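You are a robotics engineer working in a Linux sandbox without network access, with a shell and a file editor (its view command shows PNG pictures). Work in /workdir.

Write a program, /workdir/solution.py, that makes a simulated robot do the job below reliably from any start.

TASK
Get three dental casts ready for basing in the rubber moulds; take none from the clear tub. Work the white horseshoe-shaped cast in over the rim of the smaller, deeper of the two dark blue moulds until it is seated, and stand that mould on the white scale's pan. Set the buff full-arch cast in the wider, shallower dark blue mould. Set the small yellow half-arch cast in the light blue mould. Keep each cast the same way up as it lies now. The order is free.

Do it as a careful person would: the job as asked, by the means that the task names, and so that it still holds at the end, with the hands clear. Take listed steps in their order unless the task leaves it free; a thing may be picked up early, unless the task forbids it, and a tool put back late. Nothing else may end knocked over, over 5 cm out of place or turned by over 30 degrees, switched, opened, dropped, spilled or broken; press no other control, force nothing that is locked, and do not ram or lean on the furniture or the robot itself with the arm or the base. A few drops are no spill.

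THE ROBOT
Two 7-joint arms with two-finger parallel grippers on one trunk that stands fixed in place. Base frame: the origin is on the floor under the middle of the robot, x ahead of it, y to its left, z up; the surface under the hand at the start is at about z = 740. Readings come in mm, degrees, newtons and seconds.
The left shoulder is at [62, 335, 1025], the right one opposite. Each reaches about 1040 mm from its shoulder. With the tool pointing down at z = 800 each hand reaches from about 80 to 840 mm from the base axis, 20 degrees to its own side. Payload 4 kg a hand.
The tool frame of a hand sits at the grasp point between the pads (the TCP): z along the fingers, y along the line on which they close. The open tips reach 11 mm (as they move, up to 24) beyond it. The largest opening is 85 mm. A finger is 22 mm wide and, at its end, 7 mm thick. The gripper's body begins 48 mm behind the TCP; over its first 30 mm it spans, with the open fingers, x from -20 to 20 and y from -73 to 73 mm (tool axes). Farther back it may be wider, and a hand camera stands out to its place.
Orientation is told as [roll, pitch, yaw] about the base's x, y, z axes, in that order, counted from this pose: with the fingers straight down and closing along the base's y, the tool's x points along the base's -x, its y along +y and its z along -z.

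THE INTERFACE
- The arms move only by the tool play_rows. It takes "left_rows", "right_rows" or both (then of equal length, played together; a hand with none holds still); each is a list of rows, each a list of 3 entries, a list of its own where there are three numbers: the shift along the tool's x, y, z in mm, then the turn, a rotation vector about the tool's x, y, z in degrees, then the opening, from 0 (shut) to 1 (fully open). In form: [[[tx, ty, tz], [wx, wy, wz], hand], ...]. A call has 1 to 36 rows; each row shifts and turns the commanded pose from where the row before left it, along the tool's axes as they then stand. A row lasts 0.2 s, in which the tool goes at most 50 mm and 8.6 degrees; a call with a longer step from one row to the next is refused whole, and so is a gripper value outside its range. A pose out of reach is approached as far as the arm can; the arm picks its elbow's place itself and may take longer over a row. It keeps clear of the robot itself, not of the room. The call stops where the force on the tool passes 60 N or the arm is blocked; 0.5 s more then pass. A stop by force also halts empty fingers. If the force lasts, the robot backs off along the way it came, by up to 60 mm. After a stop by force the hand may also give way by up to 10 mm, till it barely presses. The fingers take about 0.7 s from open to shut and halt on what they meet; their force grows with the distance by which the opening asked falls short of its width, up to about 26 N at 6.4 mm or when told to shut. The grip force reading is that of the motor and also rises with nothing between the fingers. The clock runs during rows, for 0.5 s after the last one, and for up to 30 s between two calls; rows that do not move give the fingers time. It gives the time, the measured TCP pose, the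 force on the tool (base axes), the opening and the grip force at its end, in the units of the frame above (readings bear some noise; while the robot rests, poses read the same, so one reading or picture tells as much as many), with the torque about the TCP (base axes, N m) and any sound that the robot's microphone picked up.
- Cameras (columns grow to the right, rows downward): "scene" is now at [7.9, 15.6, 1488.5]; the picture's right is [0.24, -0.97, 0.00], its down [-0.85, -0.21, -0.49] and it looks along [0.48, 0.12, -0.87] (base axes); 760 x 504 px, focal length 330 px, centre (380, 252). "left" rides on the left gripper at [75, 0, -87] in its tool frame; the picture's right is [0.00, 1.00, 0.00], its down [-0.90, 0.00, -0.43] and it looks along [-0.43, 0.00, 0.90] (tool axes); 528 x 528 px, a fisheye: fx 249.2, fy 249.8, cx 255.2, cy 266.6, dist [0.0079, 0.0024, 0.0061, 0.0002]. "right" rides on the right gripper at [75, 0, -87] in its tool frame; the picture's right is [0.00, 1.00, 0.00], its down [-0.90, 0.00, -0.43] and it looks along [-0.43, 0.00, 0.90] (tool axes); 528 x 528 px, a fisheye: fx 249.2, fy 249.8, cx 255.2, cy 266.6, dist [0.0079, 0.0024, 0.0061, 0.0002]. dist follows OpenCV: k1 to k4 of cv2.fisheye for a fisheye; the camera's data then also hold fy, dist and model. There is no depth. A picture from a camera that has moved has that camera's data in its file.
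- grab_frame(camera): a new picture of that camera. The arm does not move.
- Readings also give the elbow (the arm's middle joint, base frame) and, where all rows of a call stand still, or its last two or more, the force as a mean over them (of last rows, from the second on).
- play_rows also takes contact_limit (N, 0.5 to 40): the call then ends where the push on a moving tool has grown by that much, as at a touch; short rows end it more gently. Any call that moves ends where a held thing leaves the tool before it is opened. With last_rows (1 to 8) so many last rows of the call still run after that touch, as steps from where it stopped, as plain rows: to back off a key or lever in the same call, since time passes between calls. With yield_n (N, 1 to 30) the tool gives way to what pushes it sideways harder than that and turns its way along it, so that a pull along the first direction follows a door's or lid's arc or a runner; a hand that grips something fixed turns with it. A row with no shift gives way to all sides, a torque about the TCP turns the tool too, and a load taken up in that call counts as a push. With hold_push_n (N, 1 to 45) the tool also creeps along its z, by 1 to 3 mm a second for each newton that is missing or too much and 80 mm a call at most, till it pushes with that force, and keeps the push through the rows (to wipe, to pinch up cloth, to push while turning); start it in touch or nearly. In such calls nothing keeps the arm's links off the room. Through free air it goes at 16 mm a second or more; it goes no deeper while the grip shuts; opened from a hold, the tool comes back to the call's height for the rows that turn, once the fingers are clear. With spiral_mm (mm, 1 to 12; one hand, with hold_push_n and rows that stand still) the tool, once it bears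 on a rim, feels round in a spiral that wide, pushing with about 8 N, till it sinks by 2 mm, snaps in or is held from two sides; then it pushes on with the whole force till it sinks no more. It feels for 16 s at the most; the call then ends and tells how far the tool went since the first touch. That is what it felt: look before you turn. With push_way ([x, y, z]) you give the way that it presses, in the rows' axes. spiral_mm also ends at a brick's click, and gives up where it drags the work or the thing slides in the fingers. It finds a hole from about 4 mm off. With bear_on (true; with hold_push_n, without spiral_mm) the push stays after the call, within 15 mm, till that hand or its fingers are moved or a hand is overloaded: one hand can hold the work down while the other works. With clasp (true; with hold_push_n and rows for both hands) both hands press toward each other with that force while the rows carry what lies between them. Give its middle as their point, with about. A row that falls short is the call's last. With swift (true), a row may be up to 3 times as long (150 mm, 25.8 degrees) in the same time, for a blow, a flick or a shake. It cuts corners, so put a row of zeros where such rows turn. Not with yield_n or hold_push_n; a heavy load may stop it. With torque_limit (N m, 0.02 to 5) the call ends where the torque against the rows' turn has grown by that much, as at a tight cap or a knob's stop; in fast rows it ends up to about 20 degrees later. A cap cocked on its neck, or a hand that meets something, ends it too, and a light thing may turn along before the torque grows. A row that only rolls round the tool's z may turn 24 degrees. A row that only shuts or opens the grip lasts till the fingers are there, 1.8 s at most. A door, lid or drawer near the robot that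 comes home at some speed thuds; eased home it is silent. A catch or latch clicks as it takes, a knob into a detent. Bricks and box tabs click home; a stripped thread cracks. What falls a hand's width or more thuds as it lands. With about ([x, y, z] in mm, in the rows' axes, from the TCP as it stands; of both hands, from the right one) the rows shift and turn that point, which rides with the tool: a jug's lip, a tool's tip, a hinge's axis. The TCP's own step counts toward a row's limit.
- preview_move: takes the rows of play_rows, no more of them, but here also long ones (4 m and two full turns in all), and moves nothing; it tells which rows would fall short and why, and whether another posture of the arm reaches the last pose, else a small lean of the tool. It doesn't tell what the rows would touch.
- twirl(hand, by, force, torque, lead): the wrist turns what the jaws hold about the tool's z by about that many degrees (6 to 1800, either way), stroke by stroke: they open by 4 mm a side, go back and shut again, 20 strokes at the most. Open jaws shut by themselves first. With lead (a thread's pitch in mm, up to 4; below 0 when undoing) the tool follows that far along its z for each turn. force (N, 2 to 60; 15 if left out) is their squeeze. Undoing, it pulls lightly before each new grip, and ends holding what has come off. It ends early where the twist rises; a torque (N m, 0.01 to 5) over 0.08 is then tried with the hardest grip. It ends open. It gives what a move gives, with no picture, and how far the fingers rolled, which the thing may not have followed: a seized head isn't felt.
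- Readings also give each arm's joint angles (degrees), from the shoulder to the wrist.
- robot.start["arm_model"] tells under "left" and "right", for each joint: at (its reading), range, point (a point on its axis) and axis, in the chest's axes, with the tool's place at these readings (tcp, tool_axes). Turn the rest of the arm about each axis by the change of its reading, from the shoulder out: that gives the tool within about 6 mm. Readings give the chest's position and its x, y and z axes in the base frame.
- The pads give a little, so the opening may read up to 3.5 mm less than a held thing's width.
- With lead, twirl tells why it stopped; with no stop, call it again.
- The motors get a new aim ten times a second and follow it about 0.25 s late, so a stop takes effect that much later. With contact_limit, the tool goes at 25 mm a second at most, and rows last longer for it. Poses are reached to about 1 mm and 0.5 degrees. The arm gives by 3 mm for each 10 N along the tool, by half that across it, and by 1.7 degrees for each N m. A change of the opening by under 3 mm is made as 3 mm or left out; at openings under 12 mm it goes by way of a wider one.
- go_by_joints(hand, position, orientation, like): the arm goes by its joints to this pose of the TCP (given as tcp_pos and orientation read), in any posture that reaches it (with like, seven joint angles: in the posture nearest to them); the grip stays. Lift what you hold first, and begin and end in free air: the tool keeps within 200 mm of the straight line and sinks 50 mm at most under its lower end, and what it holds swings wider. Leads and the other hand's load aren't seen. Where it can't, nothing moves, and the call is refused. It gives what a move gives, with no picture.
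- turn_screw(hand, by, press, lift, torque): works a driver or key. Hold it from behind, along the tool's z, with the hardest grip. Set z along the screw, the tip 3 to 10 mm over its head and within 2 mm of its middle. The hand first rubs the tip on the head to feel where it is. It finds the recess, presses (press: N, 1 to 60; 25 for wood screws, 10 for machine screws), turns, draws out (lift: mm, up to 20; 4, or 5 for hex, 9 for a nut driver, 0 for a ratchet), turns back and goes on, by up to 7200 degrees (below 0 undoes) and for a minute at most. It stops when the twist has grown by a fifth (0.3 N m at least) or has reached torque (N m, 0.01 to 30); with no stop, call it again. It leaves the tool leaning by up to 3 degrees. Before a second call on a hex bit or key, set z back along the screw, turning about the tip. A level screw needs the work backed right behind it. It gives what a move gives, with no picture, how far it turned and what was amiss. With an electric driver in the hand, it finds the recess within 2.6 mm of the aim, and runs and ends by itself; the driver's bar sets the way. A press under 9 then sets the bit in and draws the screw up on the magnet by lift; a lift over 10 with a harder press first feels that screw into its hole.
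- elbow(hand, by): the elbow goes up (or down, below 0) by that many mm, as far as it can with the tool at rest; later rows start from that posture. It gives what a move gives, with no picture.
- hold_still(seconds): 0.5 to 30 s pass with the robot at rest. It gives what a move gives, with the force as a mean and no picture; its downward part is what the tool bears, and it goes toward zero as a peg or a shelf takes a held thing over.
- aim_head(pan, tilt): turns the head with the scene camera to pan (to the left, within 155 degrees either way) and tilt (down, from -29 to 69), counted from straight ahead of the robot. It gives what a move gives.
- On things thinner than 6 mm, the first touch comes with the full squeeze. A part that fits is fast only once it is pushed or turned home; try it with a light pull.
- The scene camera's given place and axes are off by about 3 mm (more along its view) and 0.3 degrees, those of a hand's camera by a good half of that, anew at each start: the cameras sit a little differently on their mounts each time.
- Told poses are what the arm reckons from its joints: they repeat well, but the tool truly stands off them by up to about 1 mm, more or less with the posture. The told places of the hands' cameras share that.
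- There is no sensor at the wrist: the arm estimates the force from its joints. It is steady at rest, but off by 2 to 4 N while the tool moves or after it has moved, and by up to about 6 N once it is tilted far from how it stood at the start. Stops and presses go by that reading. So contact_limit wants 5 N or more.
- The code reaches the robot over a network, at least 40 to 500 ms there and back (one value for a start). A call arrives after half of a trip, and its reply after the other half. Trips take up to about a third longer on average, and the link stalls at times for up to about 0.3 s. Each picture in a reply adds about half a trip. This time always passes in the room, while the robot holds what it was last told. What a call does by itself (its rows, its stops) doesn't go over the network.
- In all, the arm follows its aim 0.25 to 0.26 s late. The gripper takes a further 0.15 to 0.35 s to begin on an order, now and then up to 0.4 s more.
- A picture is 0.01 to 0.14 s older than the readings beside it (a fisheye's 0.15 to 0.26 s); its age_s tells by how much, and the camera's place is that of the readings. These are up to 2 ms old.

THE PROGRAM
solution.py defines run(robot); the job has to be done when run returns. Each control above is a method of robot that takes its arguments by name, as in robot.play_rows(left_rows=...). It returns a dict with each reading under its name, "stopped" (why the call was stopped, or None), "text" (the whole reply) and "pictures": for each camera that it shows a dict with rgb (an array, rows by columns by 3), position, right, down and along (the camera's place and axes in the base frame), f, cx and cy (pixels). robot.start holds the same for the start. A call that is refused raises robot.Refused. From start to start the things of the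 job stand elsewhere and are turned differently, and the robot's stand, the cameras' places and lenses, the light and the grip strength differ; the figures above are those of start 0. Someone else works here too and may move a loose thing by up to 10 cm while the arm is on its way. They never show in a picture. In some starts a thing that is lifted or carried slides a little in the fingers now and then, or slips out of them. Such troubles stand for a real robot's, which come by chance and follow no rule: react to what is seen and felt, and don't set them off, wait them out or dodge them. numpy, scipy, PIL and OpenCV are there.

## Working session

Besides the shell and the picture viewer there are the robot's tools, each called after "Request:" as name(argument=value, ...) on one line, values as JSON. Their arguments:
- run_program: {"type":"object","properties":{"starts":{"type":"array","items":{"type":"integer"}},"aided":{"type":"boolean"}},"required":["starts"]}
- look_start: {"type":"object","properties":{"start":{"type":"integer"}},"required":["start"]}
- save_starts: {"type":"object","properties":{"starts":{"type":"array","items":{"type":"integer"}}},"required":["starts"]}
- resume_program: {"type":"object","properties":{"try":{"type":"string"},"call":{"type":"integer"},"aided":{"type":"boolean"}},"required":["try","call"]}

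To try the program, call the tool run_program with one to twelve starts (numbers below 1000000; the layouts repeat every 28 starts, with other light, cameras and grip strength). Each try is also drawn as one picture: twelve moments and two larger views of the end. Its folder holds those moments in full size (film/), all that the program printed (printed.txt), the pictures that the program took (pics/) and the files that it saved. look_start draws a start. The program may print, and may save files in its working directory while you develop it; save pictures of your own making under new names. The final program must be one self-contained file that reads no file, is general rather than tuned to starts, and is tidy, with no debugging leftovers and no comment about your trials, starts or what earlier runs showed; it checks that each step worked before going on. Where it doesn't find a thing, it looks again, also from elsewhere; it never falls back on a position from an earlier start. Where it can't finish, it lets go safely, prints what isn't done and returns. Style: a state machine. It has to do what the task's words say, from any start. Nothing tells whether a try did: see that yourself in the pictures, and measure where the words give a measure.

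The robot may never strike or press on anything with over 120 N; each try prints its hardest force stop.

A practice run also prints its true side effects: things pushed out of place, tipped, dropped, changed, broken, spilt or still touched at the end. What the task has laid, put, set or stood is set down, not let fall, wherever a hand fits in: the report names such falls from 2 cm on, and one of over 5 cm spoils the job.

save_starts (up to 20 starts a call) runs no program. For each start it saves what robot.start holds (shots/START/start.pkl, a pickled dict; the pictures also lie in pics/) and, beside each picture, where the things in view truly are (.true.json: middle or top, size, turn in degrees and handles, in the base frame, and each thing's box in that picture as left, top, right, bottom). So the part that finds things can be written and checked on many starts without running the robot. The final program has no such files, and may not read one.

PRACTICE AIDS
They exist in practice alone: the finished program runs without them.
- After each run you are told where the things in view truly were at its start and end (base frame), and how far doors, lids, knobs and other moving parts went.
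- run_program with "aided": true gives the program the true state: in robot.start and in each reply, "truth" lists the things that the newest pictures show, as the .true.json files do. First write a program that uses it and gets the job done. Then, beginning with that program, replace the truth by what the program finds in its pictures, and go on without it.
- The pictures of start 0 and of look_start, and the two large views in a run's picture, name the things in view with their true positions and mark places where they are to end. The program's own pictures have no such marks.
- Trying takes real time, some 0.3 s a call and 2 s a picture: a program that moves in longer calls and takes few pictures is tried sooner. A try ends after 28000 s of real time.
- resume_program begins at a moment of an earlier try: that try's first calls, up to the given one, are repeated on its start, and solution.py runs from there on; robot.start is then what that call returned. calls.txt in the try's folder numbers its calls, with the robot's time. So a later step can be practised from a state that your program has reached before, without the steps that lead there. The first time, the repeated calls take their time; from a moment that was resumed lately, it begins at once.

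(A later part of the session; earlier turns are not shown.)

View /workdir/view/sc1.png

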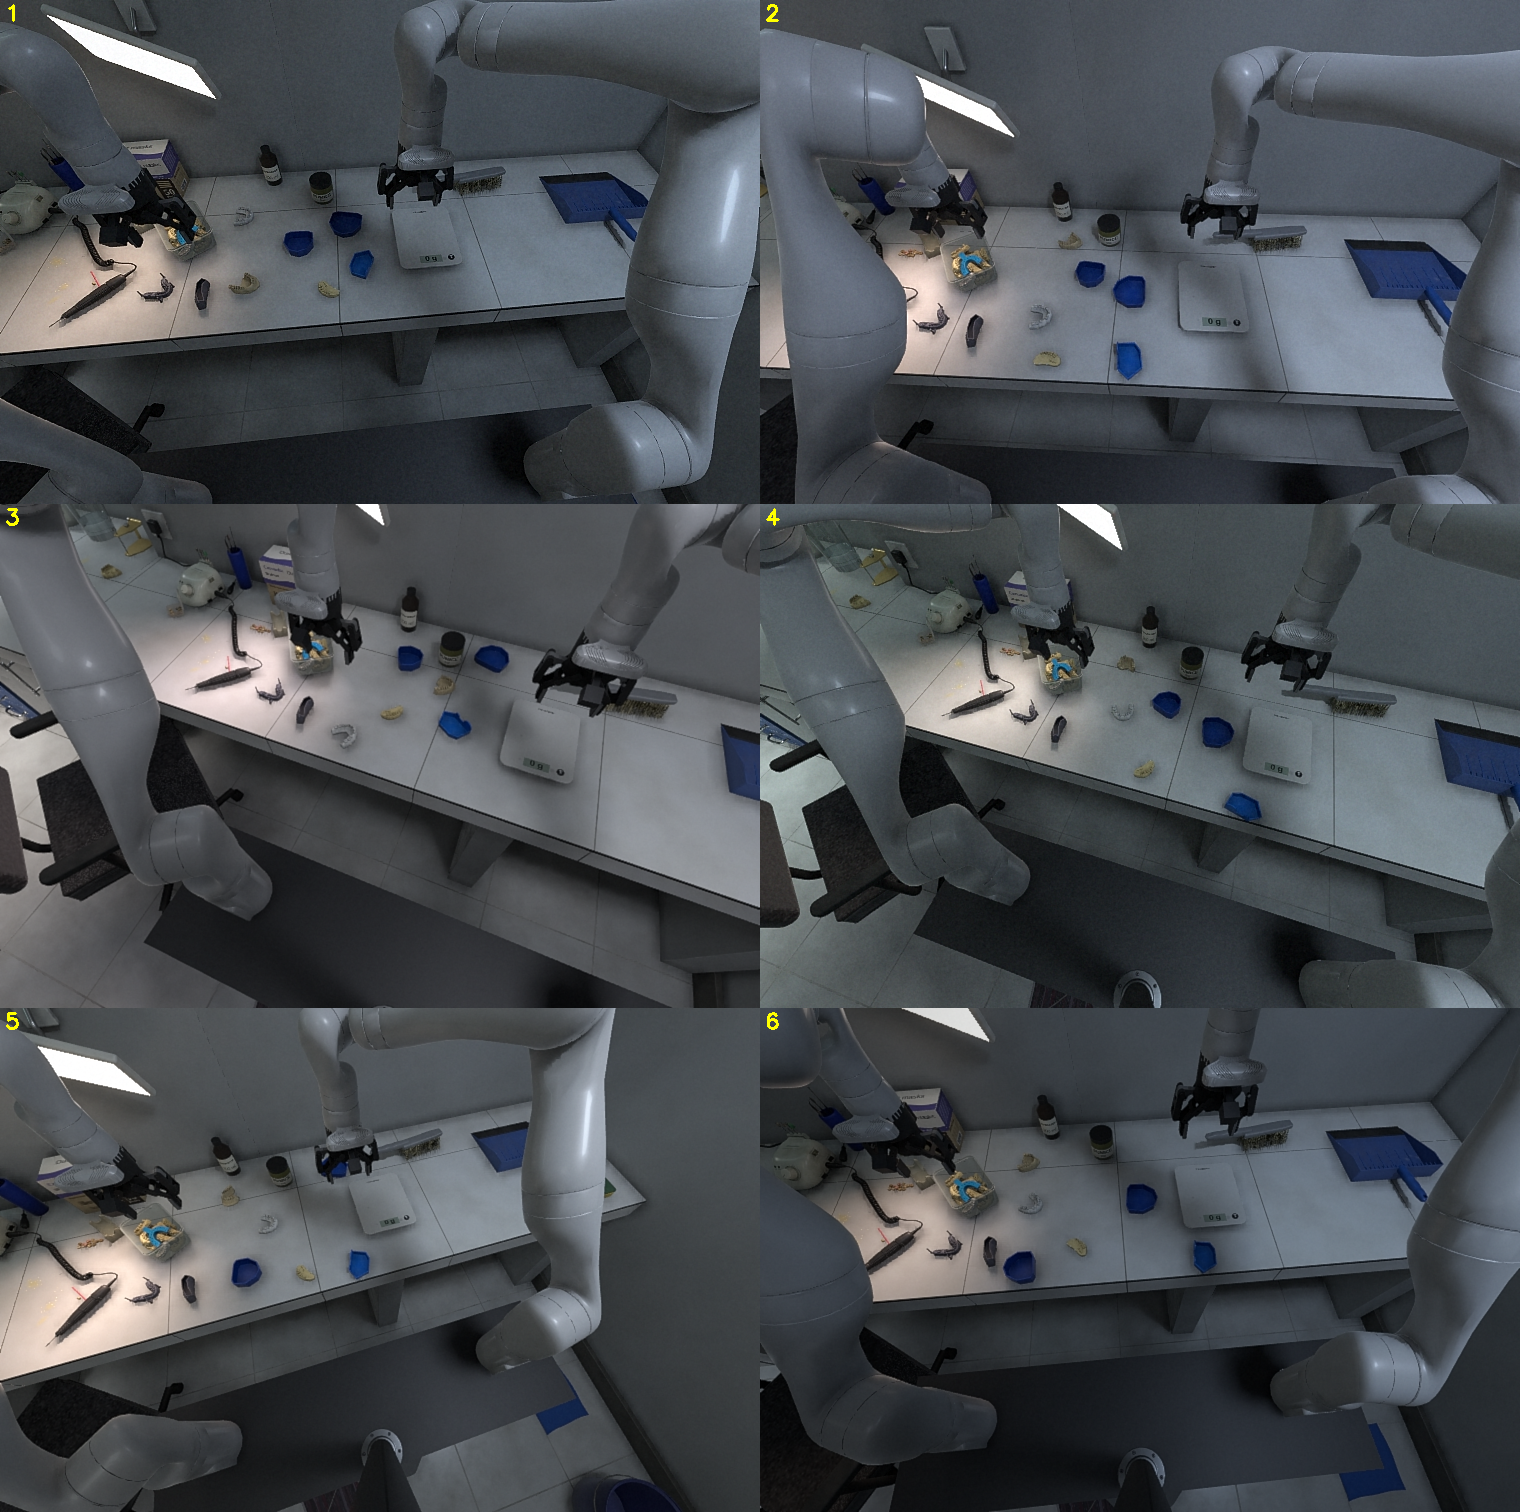

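View /workdir/view/l1.png

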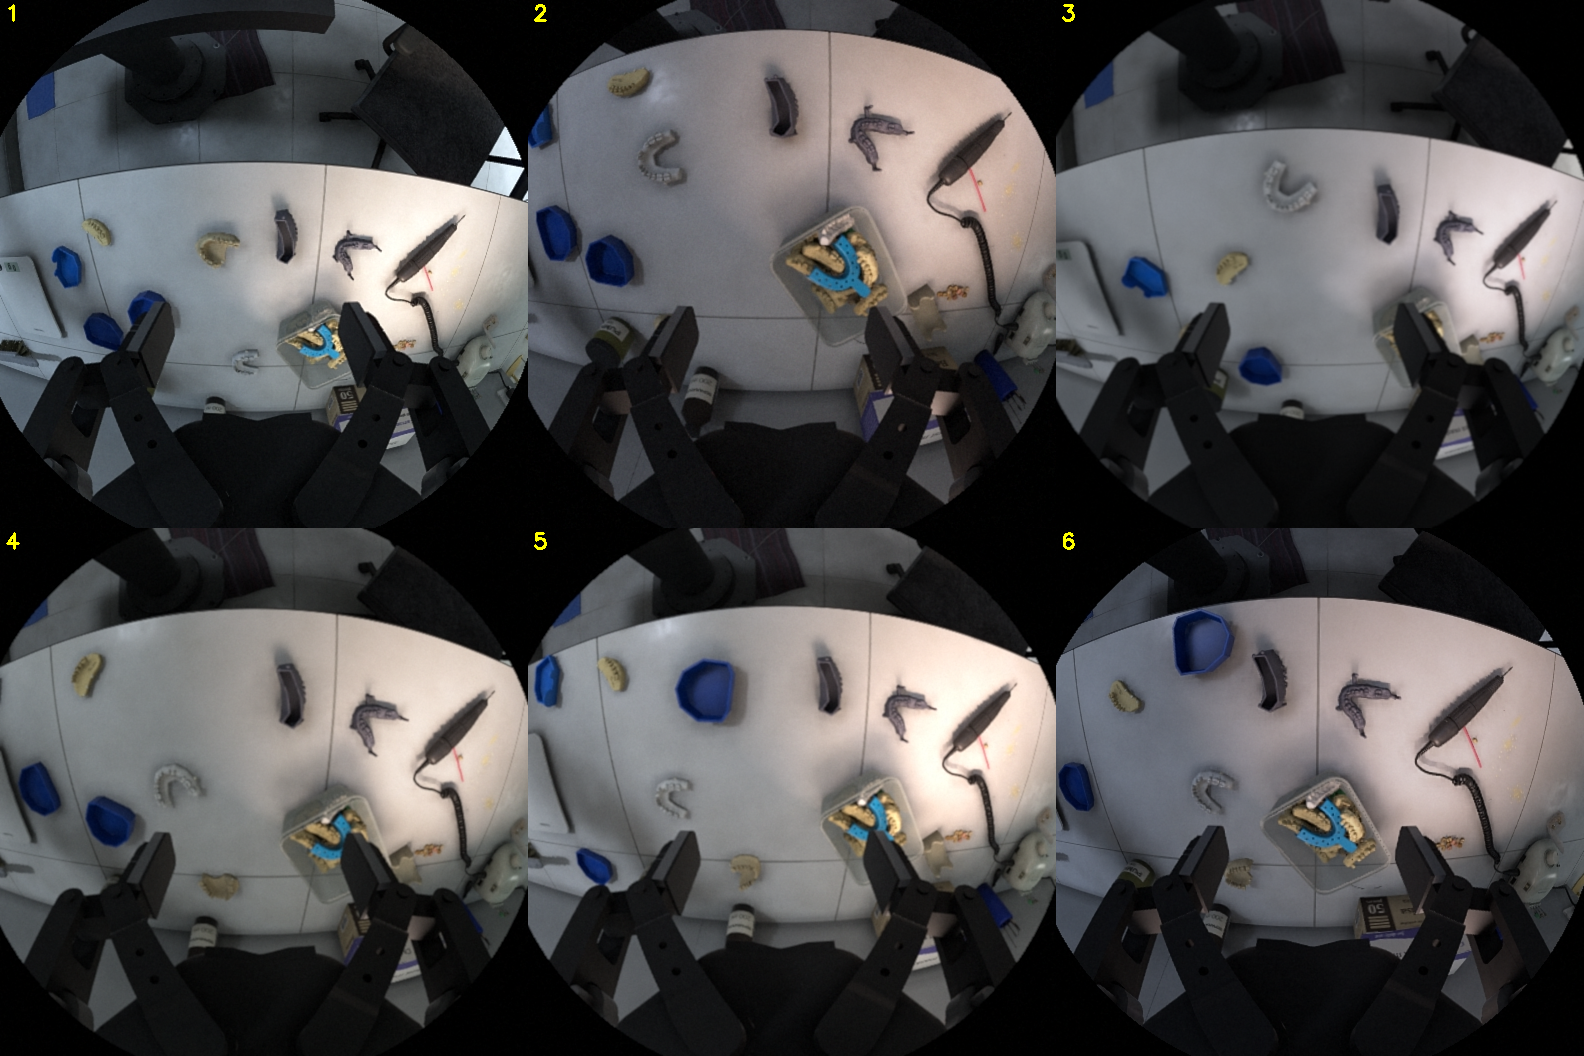

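View /workdir/view/r1.png

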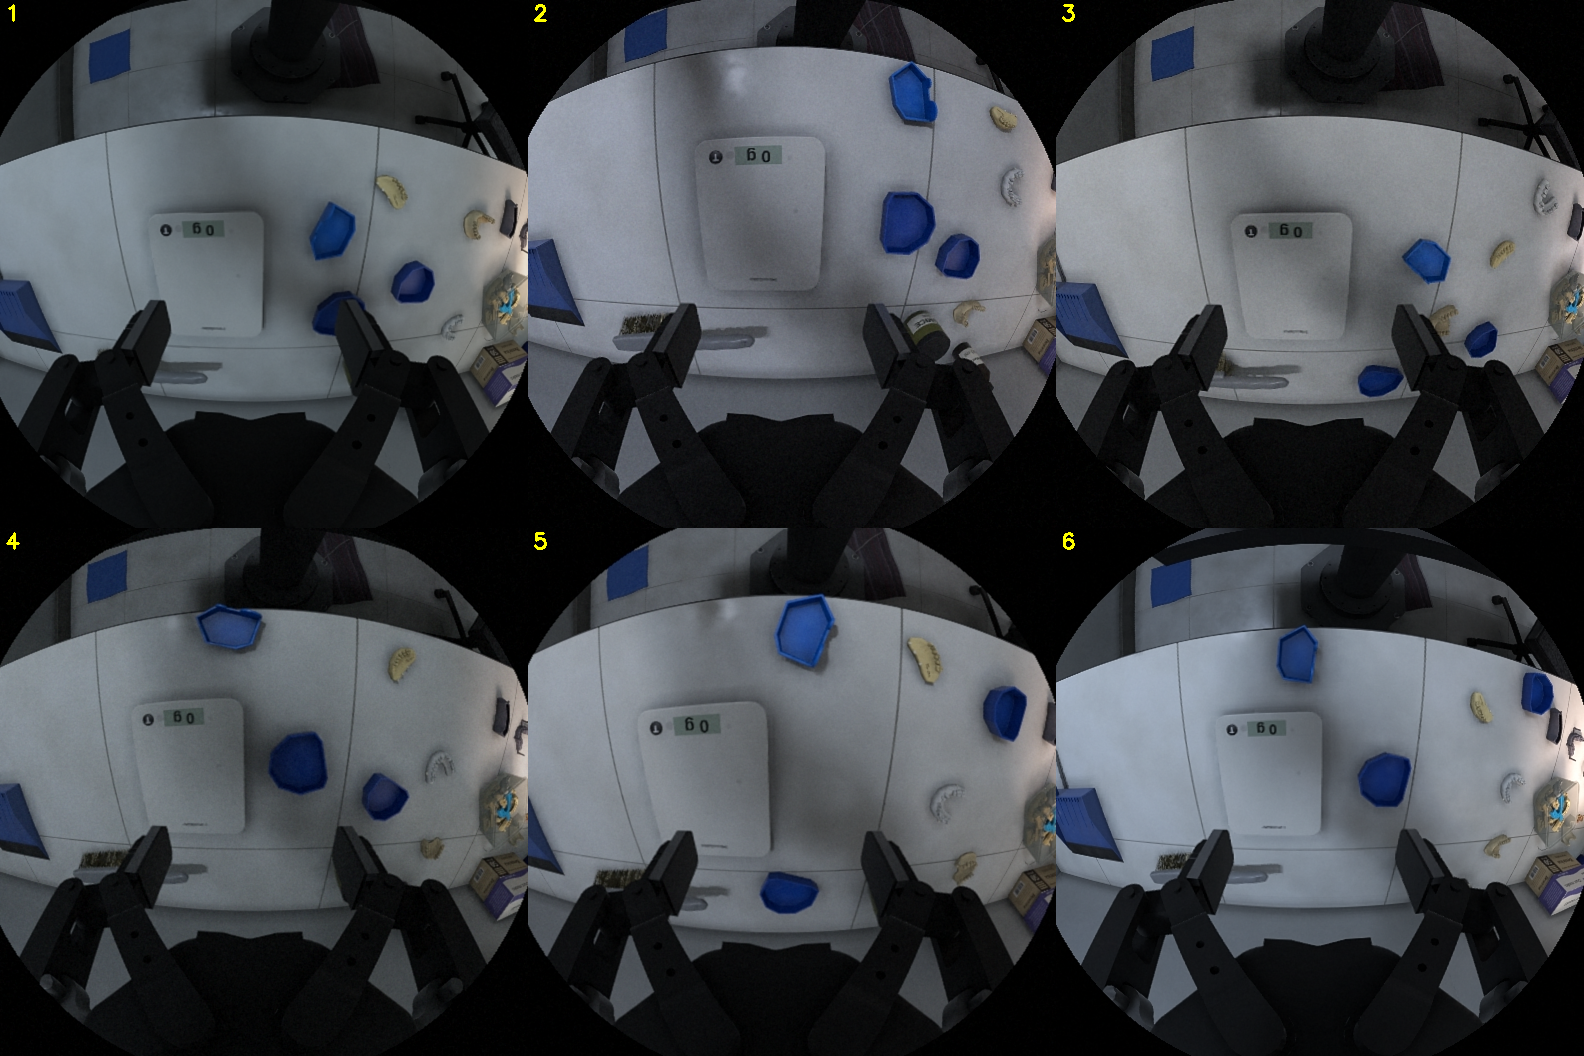

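```bash
cd /workdir; cat > dev/base.py <<'E'
import numpy as np, cv2, pickle, time
from scipy.spatial.transform import Rotation as Rot
R0=np.diag([-1.,1.,-1.])
def rmat(o): return Rot.from_euler('xyz',o,degrees=True).as_matrix()@R0
def rpy(R): return Rot.from_matrix(R@R0.T).as_euler('xyz',degrees=True)
def down(yaw): return rmat([0,0,yaw])
class Arm:
    def __init__(s,robot,side):
        s.r=robot; s.side=side; s.last=robot.start; s.grip=1.0
        s.sync(robot.start)
    def sync(s,rep):
        s.last=rep
        s.p=np.array(rep[s.side+'_tcp_pos'],float); s.R=rmat(rep[s.side+'_orientation'])
    def rows(s,p,R,step=40,astep=8,grip=None):
        g=s.grip if grip is None else grip
        rv=Rot.from_matrix(s.R.T@R).as_rotvec()
        n=max(1,int(np.ceil(max(np.linalg.norm(p-s.p)/step,np.degrees(np.linalg.norm(rv))/astep))))
        rows=[];Rc=s.R.copy();d=(np.array(p)-s.p)/n
        for i in range(n):
            rows.append([list(map(float,Rc.T@d)),list(map(float,np.degrees(rv)/n)),g])
            Rc=Rc@Rot.from_rotvec(rv/n).as_matrix()
        return rows
    def play(s,rows,**k):
        for i in range(0,len(rows),36):
            rep=s.r.play_rows(**{s.side+'_rows':rows[i:i+36]},**k)
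            s.sync(rep)
            if rep['stopped']: print('STOPPED',rep['stopped']); break
        return rep
    def go(s,p,R=None,step=40,astep=8,**k):
        p=np.array(p,float); R=s.R if R is None else R
        rep=s.play(s.rows(p,R,step,astep),**k)
        return rep
    def hand(s,g,n=1):
        s.grip=g
        return s.play([[[0,0,0],[0,0,0],g]]*n)
    def info(s,tag=''):
        L=s.last;k=s.side
        print(tag,'t',L['time_s'],'p',L[k+'_tcp_pos'],'o',L[k+'_orientation'],'F',L[k+'_ft_force'],'T',L[k+'_torque'],'w',L[k+'_grip_width'],'gf',L[k+'_gripper_force'],'j',L[k+'_joint angles'],L['stopped'])
def truth(rep):
    T={}
    for t in rep.get('truth',[]): T[t['name']]=t
    return T
E
cat > dev/e1.py <<'E'
def run(robot):
    T=truth(robot.start)
    print(type(robot.start['truth']), list(T))
    L=Arm(robot,'left'); Rr=Arm(robot,'right')
    rep=Rr.go([450,-400,1000],down(0)); print(rep['text']); print(rep.keys(), rep.get('pictures',{}).keys())
    out=[]
    for n in ['white lower cast','medium base former','buff upper cast','numbered yellow part cast','small base former','large base former']:
        c=np.array(T[n]['centre'])
        for yaw,dx,z in [(0,20,815),(0,75,815),(70,20,815),(-70,20,815)]:
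            R=down(yaw)
            p=np.array([c[0],c[1],z])-R[:,0]*dx
            if n.startswith('large'): p[2]=850
            L.go([L.p[0],L.p[1],900]) if np.linalg.norm(p[:2]-L.p[:2])>100 else None
            L.go([p[0],p[1],900],R) if np.linalg.norm(p[:2]-L.p[:2])>100 else None
            rep=L.go(p,R); L.info(n)
            t=time.time()
            rep=robot.grab_frame(camera='left')
            out.append((n,rep['pictures']['left'],rep['truth']))
    print(rep['text'])
    pickle.dump(out,open('e1.pkl','wb'))
E
cat dev/base.py dev/e1.py > solution.py
```

```text
(no output)
```

Request:
run_program(starts=[0], aided=true)

```text
start 0: the program ran to its end; ended at 70 s after 61 calls; force stops 0; side effects: none; picture: runs/003_start0/film.png
truly, at the start (base frame, mm): white lower cast middle [528.0, 259.0, 752.0], turned -88.0 degrees; medium base former middle [535.0, 158.0, 754.0], turned 111.0 degrees; kitchen scale pan top [558.0, -200.0, 758.0], turned -90.0 degrees; buff upper cast middle [623.0, 306.0, 754.0], turned -78.0 degrees; large base former middle [735.0, -20.0, 750.0], turned 105.0 degrees; numbered yellow part cast middle [418.0, 309.0, 751.0], turned -46.0 degrees; small base former middle [372.0, 29.0, 756.0], turned 99.0 degrees; blue impression tray middle [601.0, 472.0, 782.0], turned 139.0 degrees; white cast scrap middle [542.0, 456.0, 767.0], turned -66.0 degrees; yellow cast scrap middle [591.0, 495.0, 784.0], turned -157.0 degrees; yellow cast scrap middle [577.0, 446.0, 774.0], turned -121.0 degrees; yellow cast scrap middle [595.0, 424.0, 778.0], turned -130.0 degrees; yellow cast scrap middle [572.0, 494.0, 772.0], turned -146.0 degrees; buff cast scrap middle [573.0, 467.0, 765.0], turned -144.0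 degrees; clear tub middle [603.0, 466.0, 774.0], turned -147.0 degrees; green putty bite block middle [567.0, 482.0, 754.0], turned -147.0 degrees
truly, at the end (base frame, mm): white lower cast middle [528.0, 259.0, 752.0], turned -88.0 degrees; medium base former middle [535.0, 158.0, 754.0], turned 111.0 degrees; kitchen scale pan top [558.0, -200.0, 758.0], turned -90.0 degrees; buff upper cast middle [623.0, 306.0, 754.0], turned -78.0 degrees; large base former middle [735.0, -20.0, 750.0], turned 105.0 degrees; numbered yellow part cast middle [418.0, 309.0, 751.0], turned -46.0 degrees; small base former middle [372.0, 29.0, 756.0], turned 99.0 degrees; pumice jar lid middle [740.0, 90.0, 811.0], turned -90.0 degrees; pumice jar middle [740.0, 90.0, 777.0], turned -90.0 degrees; kitchen scale middle [540.0, -200.0, 749.0], turned -90.0 degrees; kitchen scale tare button middle [454.0, -255.0, 759.0], slid to -0.0 (shut 0.0, open 2.0); separator bottle cap middle [835.0, 250.0, 866.0], turned -90.0 degrees; separator bottle middle [835.0, 250.0, 805.0], turned -90.0 degrees; bench brush middle [730.0, -350.0, 779.0], turned -80.0 degrees
truly, parts that move: kitchen scale tare button slides from 0 (shut) to 2 (open) mm: -0 at the start, -0 to -0 on the way, -0 at the end
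.8, 315.0, 815.3] o [-0.1, -0.1, 34.4] F [0.7, 0.5, 1.9] T [0.07, 0.04, 0.08] w 85.1 gf 0.2 j [31.4, 85.0, 103.1, 69.7, -89.9, 103.8, -175.5] None
buff upper cast t 35.1 p [629.6, 287.3, 815.4] o [0.0, -0.1, -70.3] F [0.3, 1.0, 0.3] T [-0.02, 0.04, -0.02] w 85.1 gf 0.1 j [38.3, 78.9, 93.7, 78.6, -79.9, 95.8, -68.6] None
numbered yellow part cast t 40.2 p [436.3, 310.1, 814.9] o [0.0, 0.5, -0.5] F [0.5, 0.1, 0.9] T [0.03, 0.05, -0.05] w 85.1 gf 0.1 j [51.4, 77.3, 101.3, 119.2, -72.9, 93.6, -109.9] None
numbered yellow part cast t 41.5 p [494.3, 308.9, 815.0] o [0.2, 0.2, 0.4] F [-0.8, 0.1, 1.2] T [-0.05, -0.16, 0.03] w 85.1 gf 0.2 j [47.9, 78.5, 99.4, 108.4, -75.8, 95.0, -118.3] None
numbered yellow part cast t 44.1 p [424.7, 327.9, 814.4] o [-0.4, -0.2, 69.9] F [0.7, 0.0, 1.1] T [0.19, 0.05, 0.0] w 85.1 gf 0.0 j [48.5, 82.0, 106.8, 122.3, -74.5, 99.5, -173.6] None
numbered yellow part cast t 48.5 p [424.7, 290.2, 814.8] o [-0.4, 0.1, -70.4] F [0.6, 1.4, -0.1] T [-0.07, 0.09, -0.07] w 85.1 gf 0.0 j [55.8, 69.7, 94.9, 121.1, -69.8, 84.0, -44.6] None
small base former t 53.8 p [392.1, 29.7, 815.0] o [0.2, -0.1, 0.0] F [0.9, -0.3, 0.4] T [0.1, 0.11, 0.15] w 85.1 gf 0.1 j [86.1, 81.3, 101.8, 105.9, -78.0, 98.7, -158.3] None
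small base former t 55.0 p [447.9, 28.5, 815.1] o [0.0, 0.1, -0.1] F [-0.2, 1.0, 0.8] T [-0.06, -0.06, -0.15] w 85.1 gf 0.0 j [78.6, 81.3, 100.2, 97.0, -80.0, 99.0, -160.0] None
small base former t 56.5 p [429.4, 33.4, 815.6] o [-0.3, -0.3, 18.0] F [0.8, 1.0, -0.7] T [0.17, 0.01, 0.05] w 85.1 gf 0.1 j [79.6, 87.9, 108.7, 101.1, -84.4, 107.7, -175.3] None
small base former t 59.7 p [379.2, 10.5, 815.3] o [-0.3, 0.0, -70.3] F [1.0, 0.3, 0.8] T [0.15, 0.0, -0.05] w 85.1 gf 0.0 j [88.7, 78.9, 99.0, 105.1, -76.8, 96.0, -91.8] None
large base former t 64.4 p [660.7, -11.0, 898.8] o [0.2, -0.2, -17.6] F [0.1, -0.4, 0.5] T [0.19, -0.14, -0.04] w 85.1 gf 0.1 j [43.8, 74.7, 94.8, 29.9, -86.1, 105.4, -175.1] None
large base former t 67.1 p [662.3, -11.7, 898.6] o [-0.1, -0.5, -17.3] F [-0.3, 0.9, -0.2] T [-0.05, -0.16, -0.18] w 85.1 gf 0.1 j [43.7, 73.8, 91.0, 29.9, -82.7, 104.0, -175.4] None
large base former t 68.1 p [662.3, -11.1, 898.9] o [0.0, -0.6, -16.9] F [0.3, 0.8, 0.2] T [-0.02, -0.03, -0.17] w 85.1 gf 0.0 j [43.9, 74.8, 95.5, 30.2, -86.9, 105.2, -175.6] None
large base former t 69.7 p [687.6, -18.9, 882.8] o [0.0, -0.4, -34.0] F [0.7, 1.0, -0.1] T [-0.09, -0.13, -0.02] w 85.1 gf 0.1 j [31.4, 75.9, 90.4, 3.2, -89.6, 103.7, -174.1] None
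taken
```

```bash
cd /workdir; ls runs/003_start0 runs/003_start0/pics | head -60; head -60 runs/003_start0/printed.txt; head -20 runs/003_start0/calls.txt
```

```text
runs/003_start0:
calls.txt
e1.pkl
film
film.png
pics
printed.txt
solution.py

runs/003_start0/pics:
000_left.json
000_left.png
000_right.json
000_right.png
000_scene.json
000_scene.png
006_left.json
006_left.png
008_left.json
008_left.png
011_left.json
011_left.png
013_left.json
013_left.png
016_left.json
016_left.png
018_left.json
018_left.png
020_left.json
020_left.png
023_left.json
023_left.png
028_left.json
028_left.png
030_left.json
030_left.png
032_left.json
032_left.png
035_left.json
035_left.png
040_left.json
040_left.png
042_left.json
042_left.png
044_left.json
044_left.png
047_left.json
047_left.png
052_left.json
052_left.png
054_left.json
054_left.png
056_left.json
056_left.png
059_left.json
059_left.png
063_left.json
063_left.png
068_left.json
068_left.png
<class 'list'> ['white lower cast', 'medium base former', 'kitchen scale pan', 'buff upper cast', 'large base former', 'numbered yellow part cast', 'small base former', 'blue impression tray', 'white cast scrap', 'yellow cast scrap', 'buff cast scrap', 'clear tub', 'green putty bite block']
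time_s: 2.3
left_tcp_pos: [517.3, 446.7, 986.2]
left_orientation: [0.0, -0.1, 0.0]
left_ft_force: [0.3, -0.1, -0.2]
left_torque: [0.03, 0.06, 0.04]
left_grip_width: 85.1
left_gripper_force: 0.0
left_joint angles: [24.6, 36.5, 67.3, 87.2, -34.0, 78.9, -134.8]
left_elbow: [295.9, 232.0, 1359.0]
right_tcp_pos: [449.0, -400.3, 1000.3]
right_orientation: [0.1, -0.1, 0.1]
right_ft_force: [0.5, -2.1, 1.6]
right_torque: [0.44, 0.28, 0.07]
right_grip_width: 85.1
right_gripper_force: 0.1
right_joint angles: [-43.1, 19.8, -43.9, 97.3, 14.5, 68.6, 175.7]
right_elbow: [156.1, -429.8, 1422.0]
right joints allow a turn about the tool's z of: [360.0, -50.0]
chest position: [-0.0, 0.0, 1024.8]
chest axes: [[1.0, 0.0, 0.0], [0.0, 1.0, 0.0], [0.0, 0.0, 1.0]]
head pan, tilt: [13.7, 60.7]
dict_keys(['stopped', 'text', 'time_s', 'left_tcp_pos', 'left_orientation', 'left_ft_force', 'left_torque', 'left_grip_width', 'left_gripper_force', 'left_joint angles', 'left_elbow', 'right_tcp_pos', 'right_orientation', 'right_ft_force', 'right_torque', 'right_grip_width', 'right_gripper_force', 'right_joint angles', 'right_elbow', "right joints allow a turn about the tool's z of", 'chest position', 'chest axes', 'head pan, tilt', 'truth', 'pictures']) dict_keys([])
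white lower cast t 6.4 p [548.3, 259.1, 815.0] o [-0.3, 0.0, 0.0] F [0.8, -0.4, 0.6] T [0.24, -0.01, -0.03] w 85.1 gf 0.0 j [41.1, 51.7, 57.6, 96.3, -49.5, 61.1, -147.2] None
white lower cast t 7.7 p [603.7, 259.0, 815.0] o [0.3, 0.3, 0.0] F [-0.3, 0.3, 0.1] T [-0.05, -0.12, 0.09] w 85.1 gf 0.2 j [36.5, 56.5, 56.6, 83.5, -48.8, 66.9, -152.1] None
white lower cast t 10.3 p [555.5, 271.1, 814.5] o [-0.5, -0.1, 45.9] F [-0.1, 1.1, 0.0] T [0.08, -0.11, 0.03] w 85.1 gf 0.1 j [46.2, 85.8, 105.5, 95.9, -84.6, 104.9, -175.0] None
white lower cast t 14.1 p [534.7, 239.2, 815.0] o [-0.3, 0.1, -69.9] F [0.5, 1.2, -0.7] T [0.06, 0.05, 0.0] w 85.1 gf 0.1 j [52.5, 75.3, 93.2, 98.4, -74.8, 91.2, -63.7] None
medium base former t 16.7 p [555.1, 159.0, 814.4] o [0.2, 0.1, 0.1] F [-0.2, 0.8, 1.2] T [-0.03, -0.07, -0.05] w 85.1 gf 0.1 j [57.5, 79.5, 96.5, 89.8, -79.3, 96.4, -146.7] None
medium base former t 17.9 p [610.1, 158.2, 815.0] o [-0.2, 0.1, 0.0] F [-0.6, 0.8, 1.0] T [0.05, -0.18, -0.06] w 85.1 gf 0.0 j [50.7, 80.1, 95.3, 77.1, -81.6, 97.5, -152.6] None
medium base former t 19.6 p [583.0, 164.7, 815.9] o [-0.4, -0.4, 27.5] F [0.8, -0.2, 0.3] T [0.21, -0.02, 0.0] w 85.1 gf 0.2 j [53.7, 82.7, 100.4, 84.9, -84.0, 100.6, -175.1] None
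medium base former t 23.0 p [541.7, 139.0, 814.5] o [-0.2, -0.1, -70.0] F [0.8, 1.2, 1.6] T [-0.02, -0.07, 0.0] w 85.1 gf 0.0 j [60.5, 76.9, 93.3, 91.1, -76.9, 93.1, -78.7] None
buff upper cast t 28.3 p [642.6, 306.4, 814.0] o [-0.1, -0.3, -0.1] F [-0.1, 1.0, 0.7] T [-0.05, -0.1, 0.0] w 85.1 gf 0.0 j [35.3, 76.7, 89.4, 76.0, -77.3, 92.4, -139.0] None
buff upper cast t 29.5 p [697.5, 303.9, 814.7] o [0.4, 0.5, -0.3] F [0.3, -0.4, 0.1] T [-0.01, -0.1, 0.14] w 85.1 gf 0.1 j [28.3, 78.1, 88.0, 58.5, -78.2, 94.8, -149.3] None
buff upper cast t 31.5 p [664.8, 315.0, 815.3] o [-0.1, -0.1, 34.4] F [0.7, 0.5, 1.9] T [0.07, 0.04, 0.08] w 85.1 gf 0.2 j [31.4, 85.0, 103.1, 69.7, -89.9, 103.8, -175.5] None
buff upper cast t 35.1 p [629.6, 287.3, 815.4] o [0.0, -0.1, -70.3] F [0.3, 1.0, 0.3] T [-0.02, 0.04, -0.02] w 85.1 gf 0.1 j [38.3, 78.9, 93.7, 78.6, -79.9, 95.8, -68.6] None
numbered yellow part cast t 40.2 p [436.3, 310.1, 814.9] o [0.0, 0.5, -0.5] F [0.5, 0.1, 0.9] T [0.03, 0.05, -0.05] w 85.1 gf 0.1 j [51.4, 77.3, 101.3, 119.2, -72.9, 93.6, -109.9] None
numbered yellow part cast t 41.5 p [494.3, 308.9, 815.0] o [0.2, 0.2, 0.4] F [-0.8, 0.1, 1.2] T [-0.05, -0.16, 0.03] w 85.1 gf 0.2 j [47.9, 78.5, 99.4, 108.4, -75.8, 95.0, -118.3] None
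numbered yellow part cast t 44.1 p [424.7, 327.9, 814.4] o [-0.4, -0.2, 69.9] F [0.7, 0.0, 1.1] T [0.19, 0.05, 0.0] w 85.1 gf 0.0 j [48.5, 82.0, 106.8, 122.3, -74.5, 99.5, -173.6] None
numbered yellow part cast t 48.5 p [424.7, 290.2, 814.8] o [-0.4, 0.1, -70.4] F [0.6, 1.4, -0.1] T [-0.07, 0.09, -0.07] w 85.1 gf 0.0 j [55.8, 69.7, 94.9, 121.1, -69.8, 84.0, -44.6] None
small base former t 53.8 p [392.1, 29.7, 815.0] o [0.2, -0.1, 0.0] F [0.9, -0.3, 0.4] T [0.1, 0.11, 0.15] w 85.1 gf 0.1 j [86.1, 81.3, 101.8, 105.9, -78.0, 98.7, -158.3] None
small base former t 55.0 p [447.9, 28.5, 815.1] o [0.0, 0.1, -0.1] F [-0.2, 1.0, 0.8] T [-0.06, -0.06, -0.15] w 85.1 gf 0.0 j [78.6, 81.3, 100.2, 97.0, -80.0, 99.0, -160.0] None
small base former t 56.5 p [429.4, 33.4, 815.6] o [-0.3, -0.3, 18.0] F [0.8, 1.0, -0.7] T [0.17, 0.01, 0.05] w 85.1 gf 0.1 j [79.6, 87.9, 108.7, 101.1, -84.4, 107.7, -175.3] None
small base former t 59.7 p [379.2, 10.5, 815.3] o [-0.3, 0.0, -70.3] F [1.0, 0.3, 0.8] T [0.15, 0.0, -0.05] w 85.1 gf 0.0 j [88.7, 78.9, 99.0, 105.1, -76.8, 96.0, -91.8] None
large base former t 64.4 p [660.7, -11.0, 898.8] o [0.2, -0.2, -17.6] F [0.1, -0.4, 0.5] T [0.19, -0.14, -0.04] w 85.1 gf 0.1 j [43.8, 74.7, 94.8, 29.9, -86.1, 105.4, -175.1] None
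large base former t 67.1 p [662.3, -11.7, 898.6] o [-0.1, -0.5, -17.3] F [-0.3, 0.9, -0.2] T [-0.05, -0.16, -0.18] w 85.1 gf 0.1 j [43.7, 73.8, 91.0, 29.9, -82.7, 104.0, -175.4] None
large base former t 68.1 p [662.3, -11.1, 898.9] o [0.0, -0.6, -16.9] F [0.3, 0.8, 0.2] T [-0.02, -0.03, -0.17] w 85.1 gf 0.0 j [43.9, 74.8, 95.5, 30.2, -86.9, 105.2, -175.6] None
large base former t 69.7 p [687.6, -18.9, 882.8] o [0.0, -0.4, -34.0] F [0.7, 1.0, -0.1] T [-0.09, -0.13, -0.02] w 85.1 gf 0.1 j [31.4, 75.9, 90.4, 3.2, -89.6, 103.7, -174.1] None
taken
1 2.3 s play_rows
2 3.5 s play_rows
3 5.1 s play_rows
4 6.4 s play_rows
5 6.6 s grab_frame
6 7.7 s play_rows
7 7.8 s grab_frame
8 10.3 s play_rows
9 10.4 s grab_frame
10 14.1 s play_rows
11 14.2 s grab_frame
12 16.7 s play_rows
13 16.9 s grab_frame
14 17.9 s play_rows
15 18.1 s grab_frame
16 19.6 s play_rows
17 19.7 s grab_frame
18 23.0 s play_rows
19 23.1 s grab_frame
20 24.5 s play_rows
```

View /workdir/runs/003_start0/film.png

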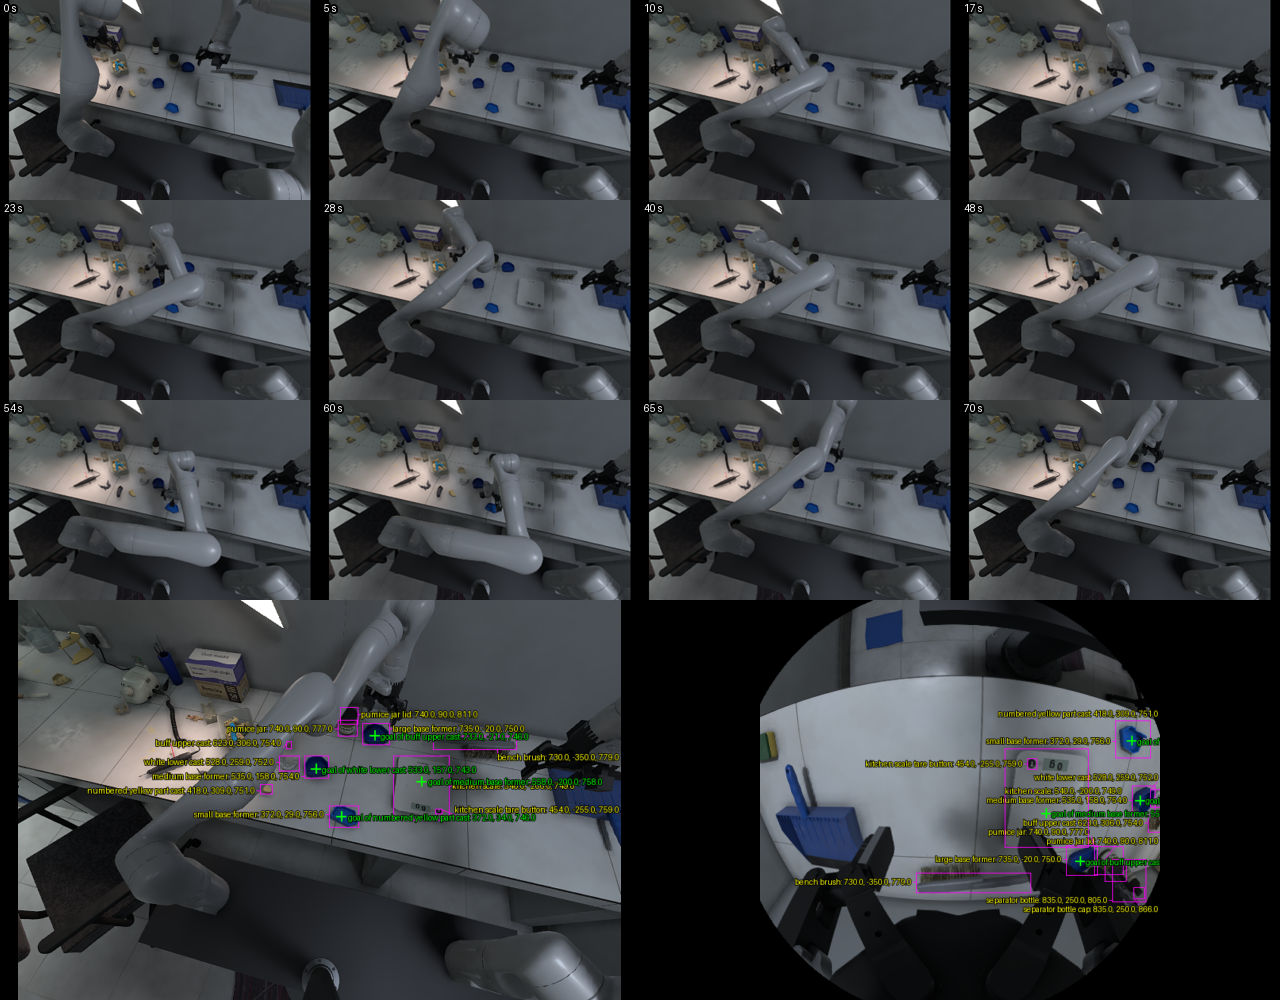

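```bash
cd /workdir; cat > dev/cam.py <<'E'
import numpy as np, cv2
def project(pic,P):
    P=np.asarray(P,float); d=P-np.asarray(pic['position'])
    x=d@np.asarray(pic['right']); y=d@np.asarray(pic['down']); z=d@np.asarray(pic['along'])
    if pic.get('model')=='fisheye':
        r=np.hypot(x,y)+1e-9; th=np.arctan2(r,z); k=pic['dist']; t2=th*th
        td=th*(1+t2*(k[0]+t2*(k[1]+t2*(k[2]+t2*k[3]))))
        return np.stack([pic['f']*td*x/r+pic['cx'],pic['fy']*td*y/r+pic['cy']],-1)
    return np.stack([pic['f']*x/z+pic['cx'],pic['f']*y/z+pic['cy']],-1)
def rays(pic,uv):
    uv=np.asarray(uv,float)
    a=(uv[...,0]-pic['cx'])/pic['f']; b=(uv[...,1]-pic['cy'])/pic.get('fy',pic['f'])
    if pic.get('model')=='fisheye':
        td=np.hypot(a,b)+1e-9; th=td.copy(); k=pic['dist']
        for _ in range(8):
            t2=th*th; th=td/(1+t2*(k[0]+t2*(k[1]+t2*(k[2]+t2*k[3]))))
        x,y,z=np.sin(th)*a/td,np.sin(th)*b/td,np.cos(th)
    else: x,y,z=a,b,np.ones_like(a)
    return x[...,None]*np.asarray(pic['right'])+y[...,None]*np.asarray(pic['down'])+z[...,None]*np.asarray(pic['along'])
def ortho(pic,c,yaw,z,half=60,s=4):
    n=int(2*half*s); g=(np.arange(n)+.5)/s-half
    X,Y=np.meshgrid(g,-g); a=np.radians(yaw)
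    P=np.stack([c[0]+X*np.cos(a)-Y*np.sin(a),c[1]+X*np.sin(a)+Y*np.cos(a),np.full_like(X,z)],-1)
    uv=project(pic,P).astype(np.float32)
    return cv2.remap(pic['rgb'],uv[...,0],uv[...,1],cv2.INTER_CUBIC)
def grid(im,half,s,step=10):
    im=im.copy()
    for v in range(-int(half//step)*step,int(half)+1,step):
        k=int((v+half)*s)
        for w in range(-int(half//step)*step,int(half)+1,step):
            cv2.circle(im,(k,int((w+half)*s)),1,(255,0,0) if v and w else (0,255,0),-1)
    return im
E
cat > dev/v1.py <<'E'
import pickle,sys; sys.path.insert(0,'dev')
from cam import *
out=pickle.load(open('runs/003_start0/e1.pkl','rb'))
ims=[]
for n,p,tr in out[:20]:
    t=[t for t in tr if t['name']==n][0]
    uv=project(p,t['centre']).astype(int)
    im=cv2.copyMakeBorder(p['rgb'],100,100,100,100,0)[uv[1]:uv[1]+200,uv[0]:uv[0]+200]
    im=(255*(im/255.)**0.7).astype(np.uint8)
    ims.append(cv2.resize(im,None,fx=2,fy=2,interpolation=cv2.INTER_CUBIC))
cv2.imwrite('view/a.png',np.vstack([np.hstack(ims[i:i+4]) for i in range(0,20,4)])[...,::-1])
E
python3 dev/v1.py
```

```text
(no output)
```

View /workdir/view/a.png

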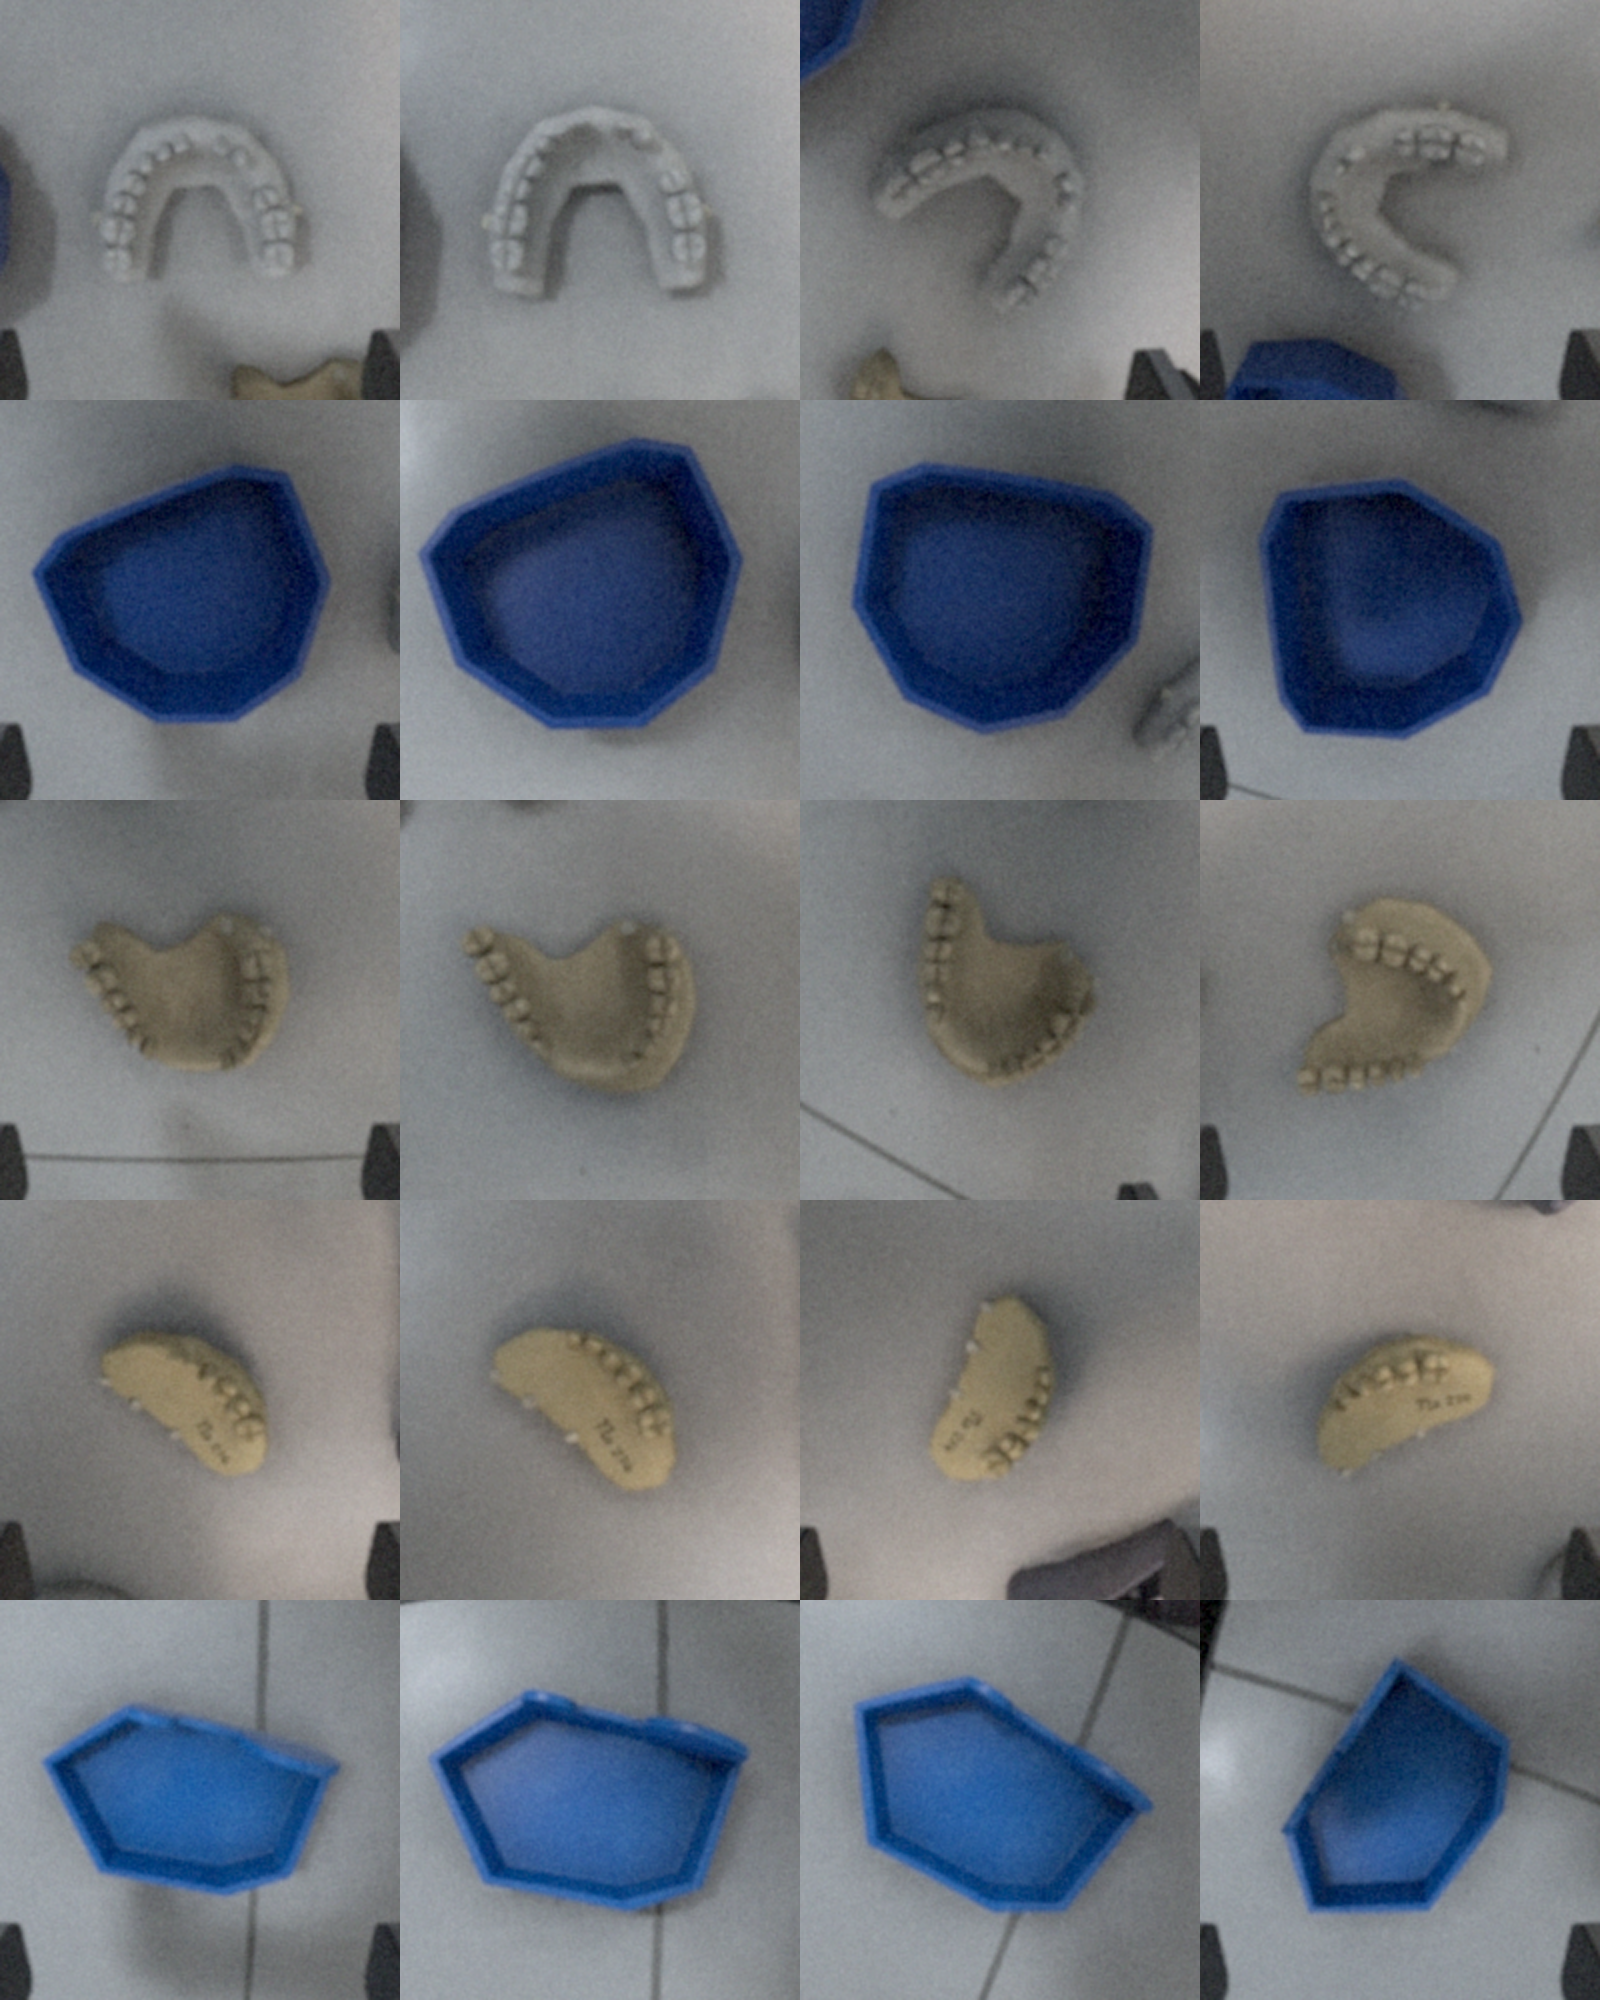

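```bash
cd /workdir; cat > dev/v2.py <<'E'
import pickle,sys; sys.path.insert(0,'dev')
from cam import *
out=pickle.load(open('runs/003_start0/e1.pkl','rb'))
Z={'white lower cast':748,'medium base former':768,'buff upper cast':748,'numbered yellow part cast':752,'small base former':758}
ims=[]
for n,p,tr in out[:20]:
    t=[t for t in tr if t['name']==n][0]
    im=ortho(p,t['centre'],t['yaw'],Z[n],50,4)
    im=(255*(im/255.)**0.7).astype(np.uint8)
    ims.append(grid(im,50,4))
cv2.imwrite('view/a.png',np.vstack([np.hstack(ims[i:i+4]) for i in range(0,20,4)])[...,::-1])
E
python3 dev/v2.py
```

```text
(no output)
```

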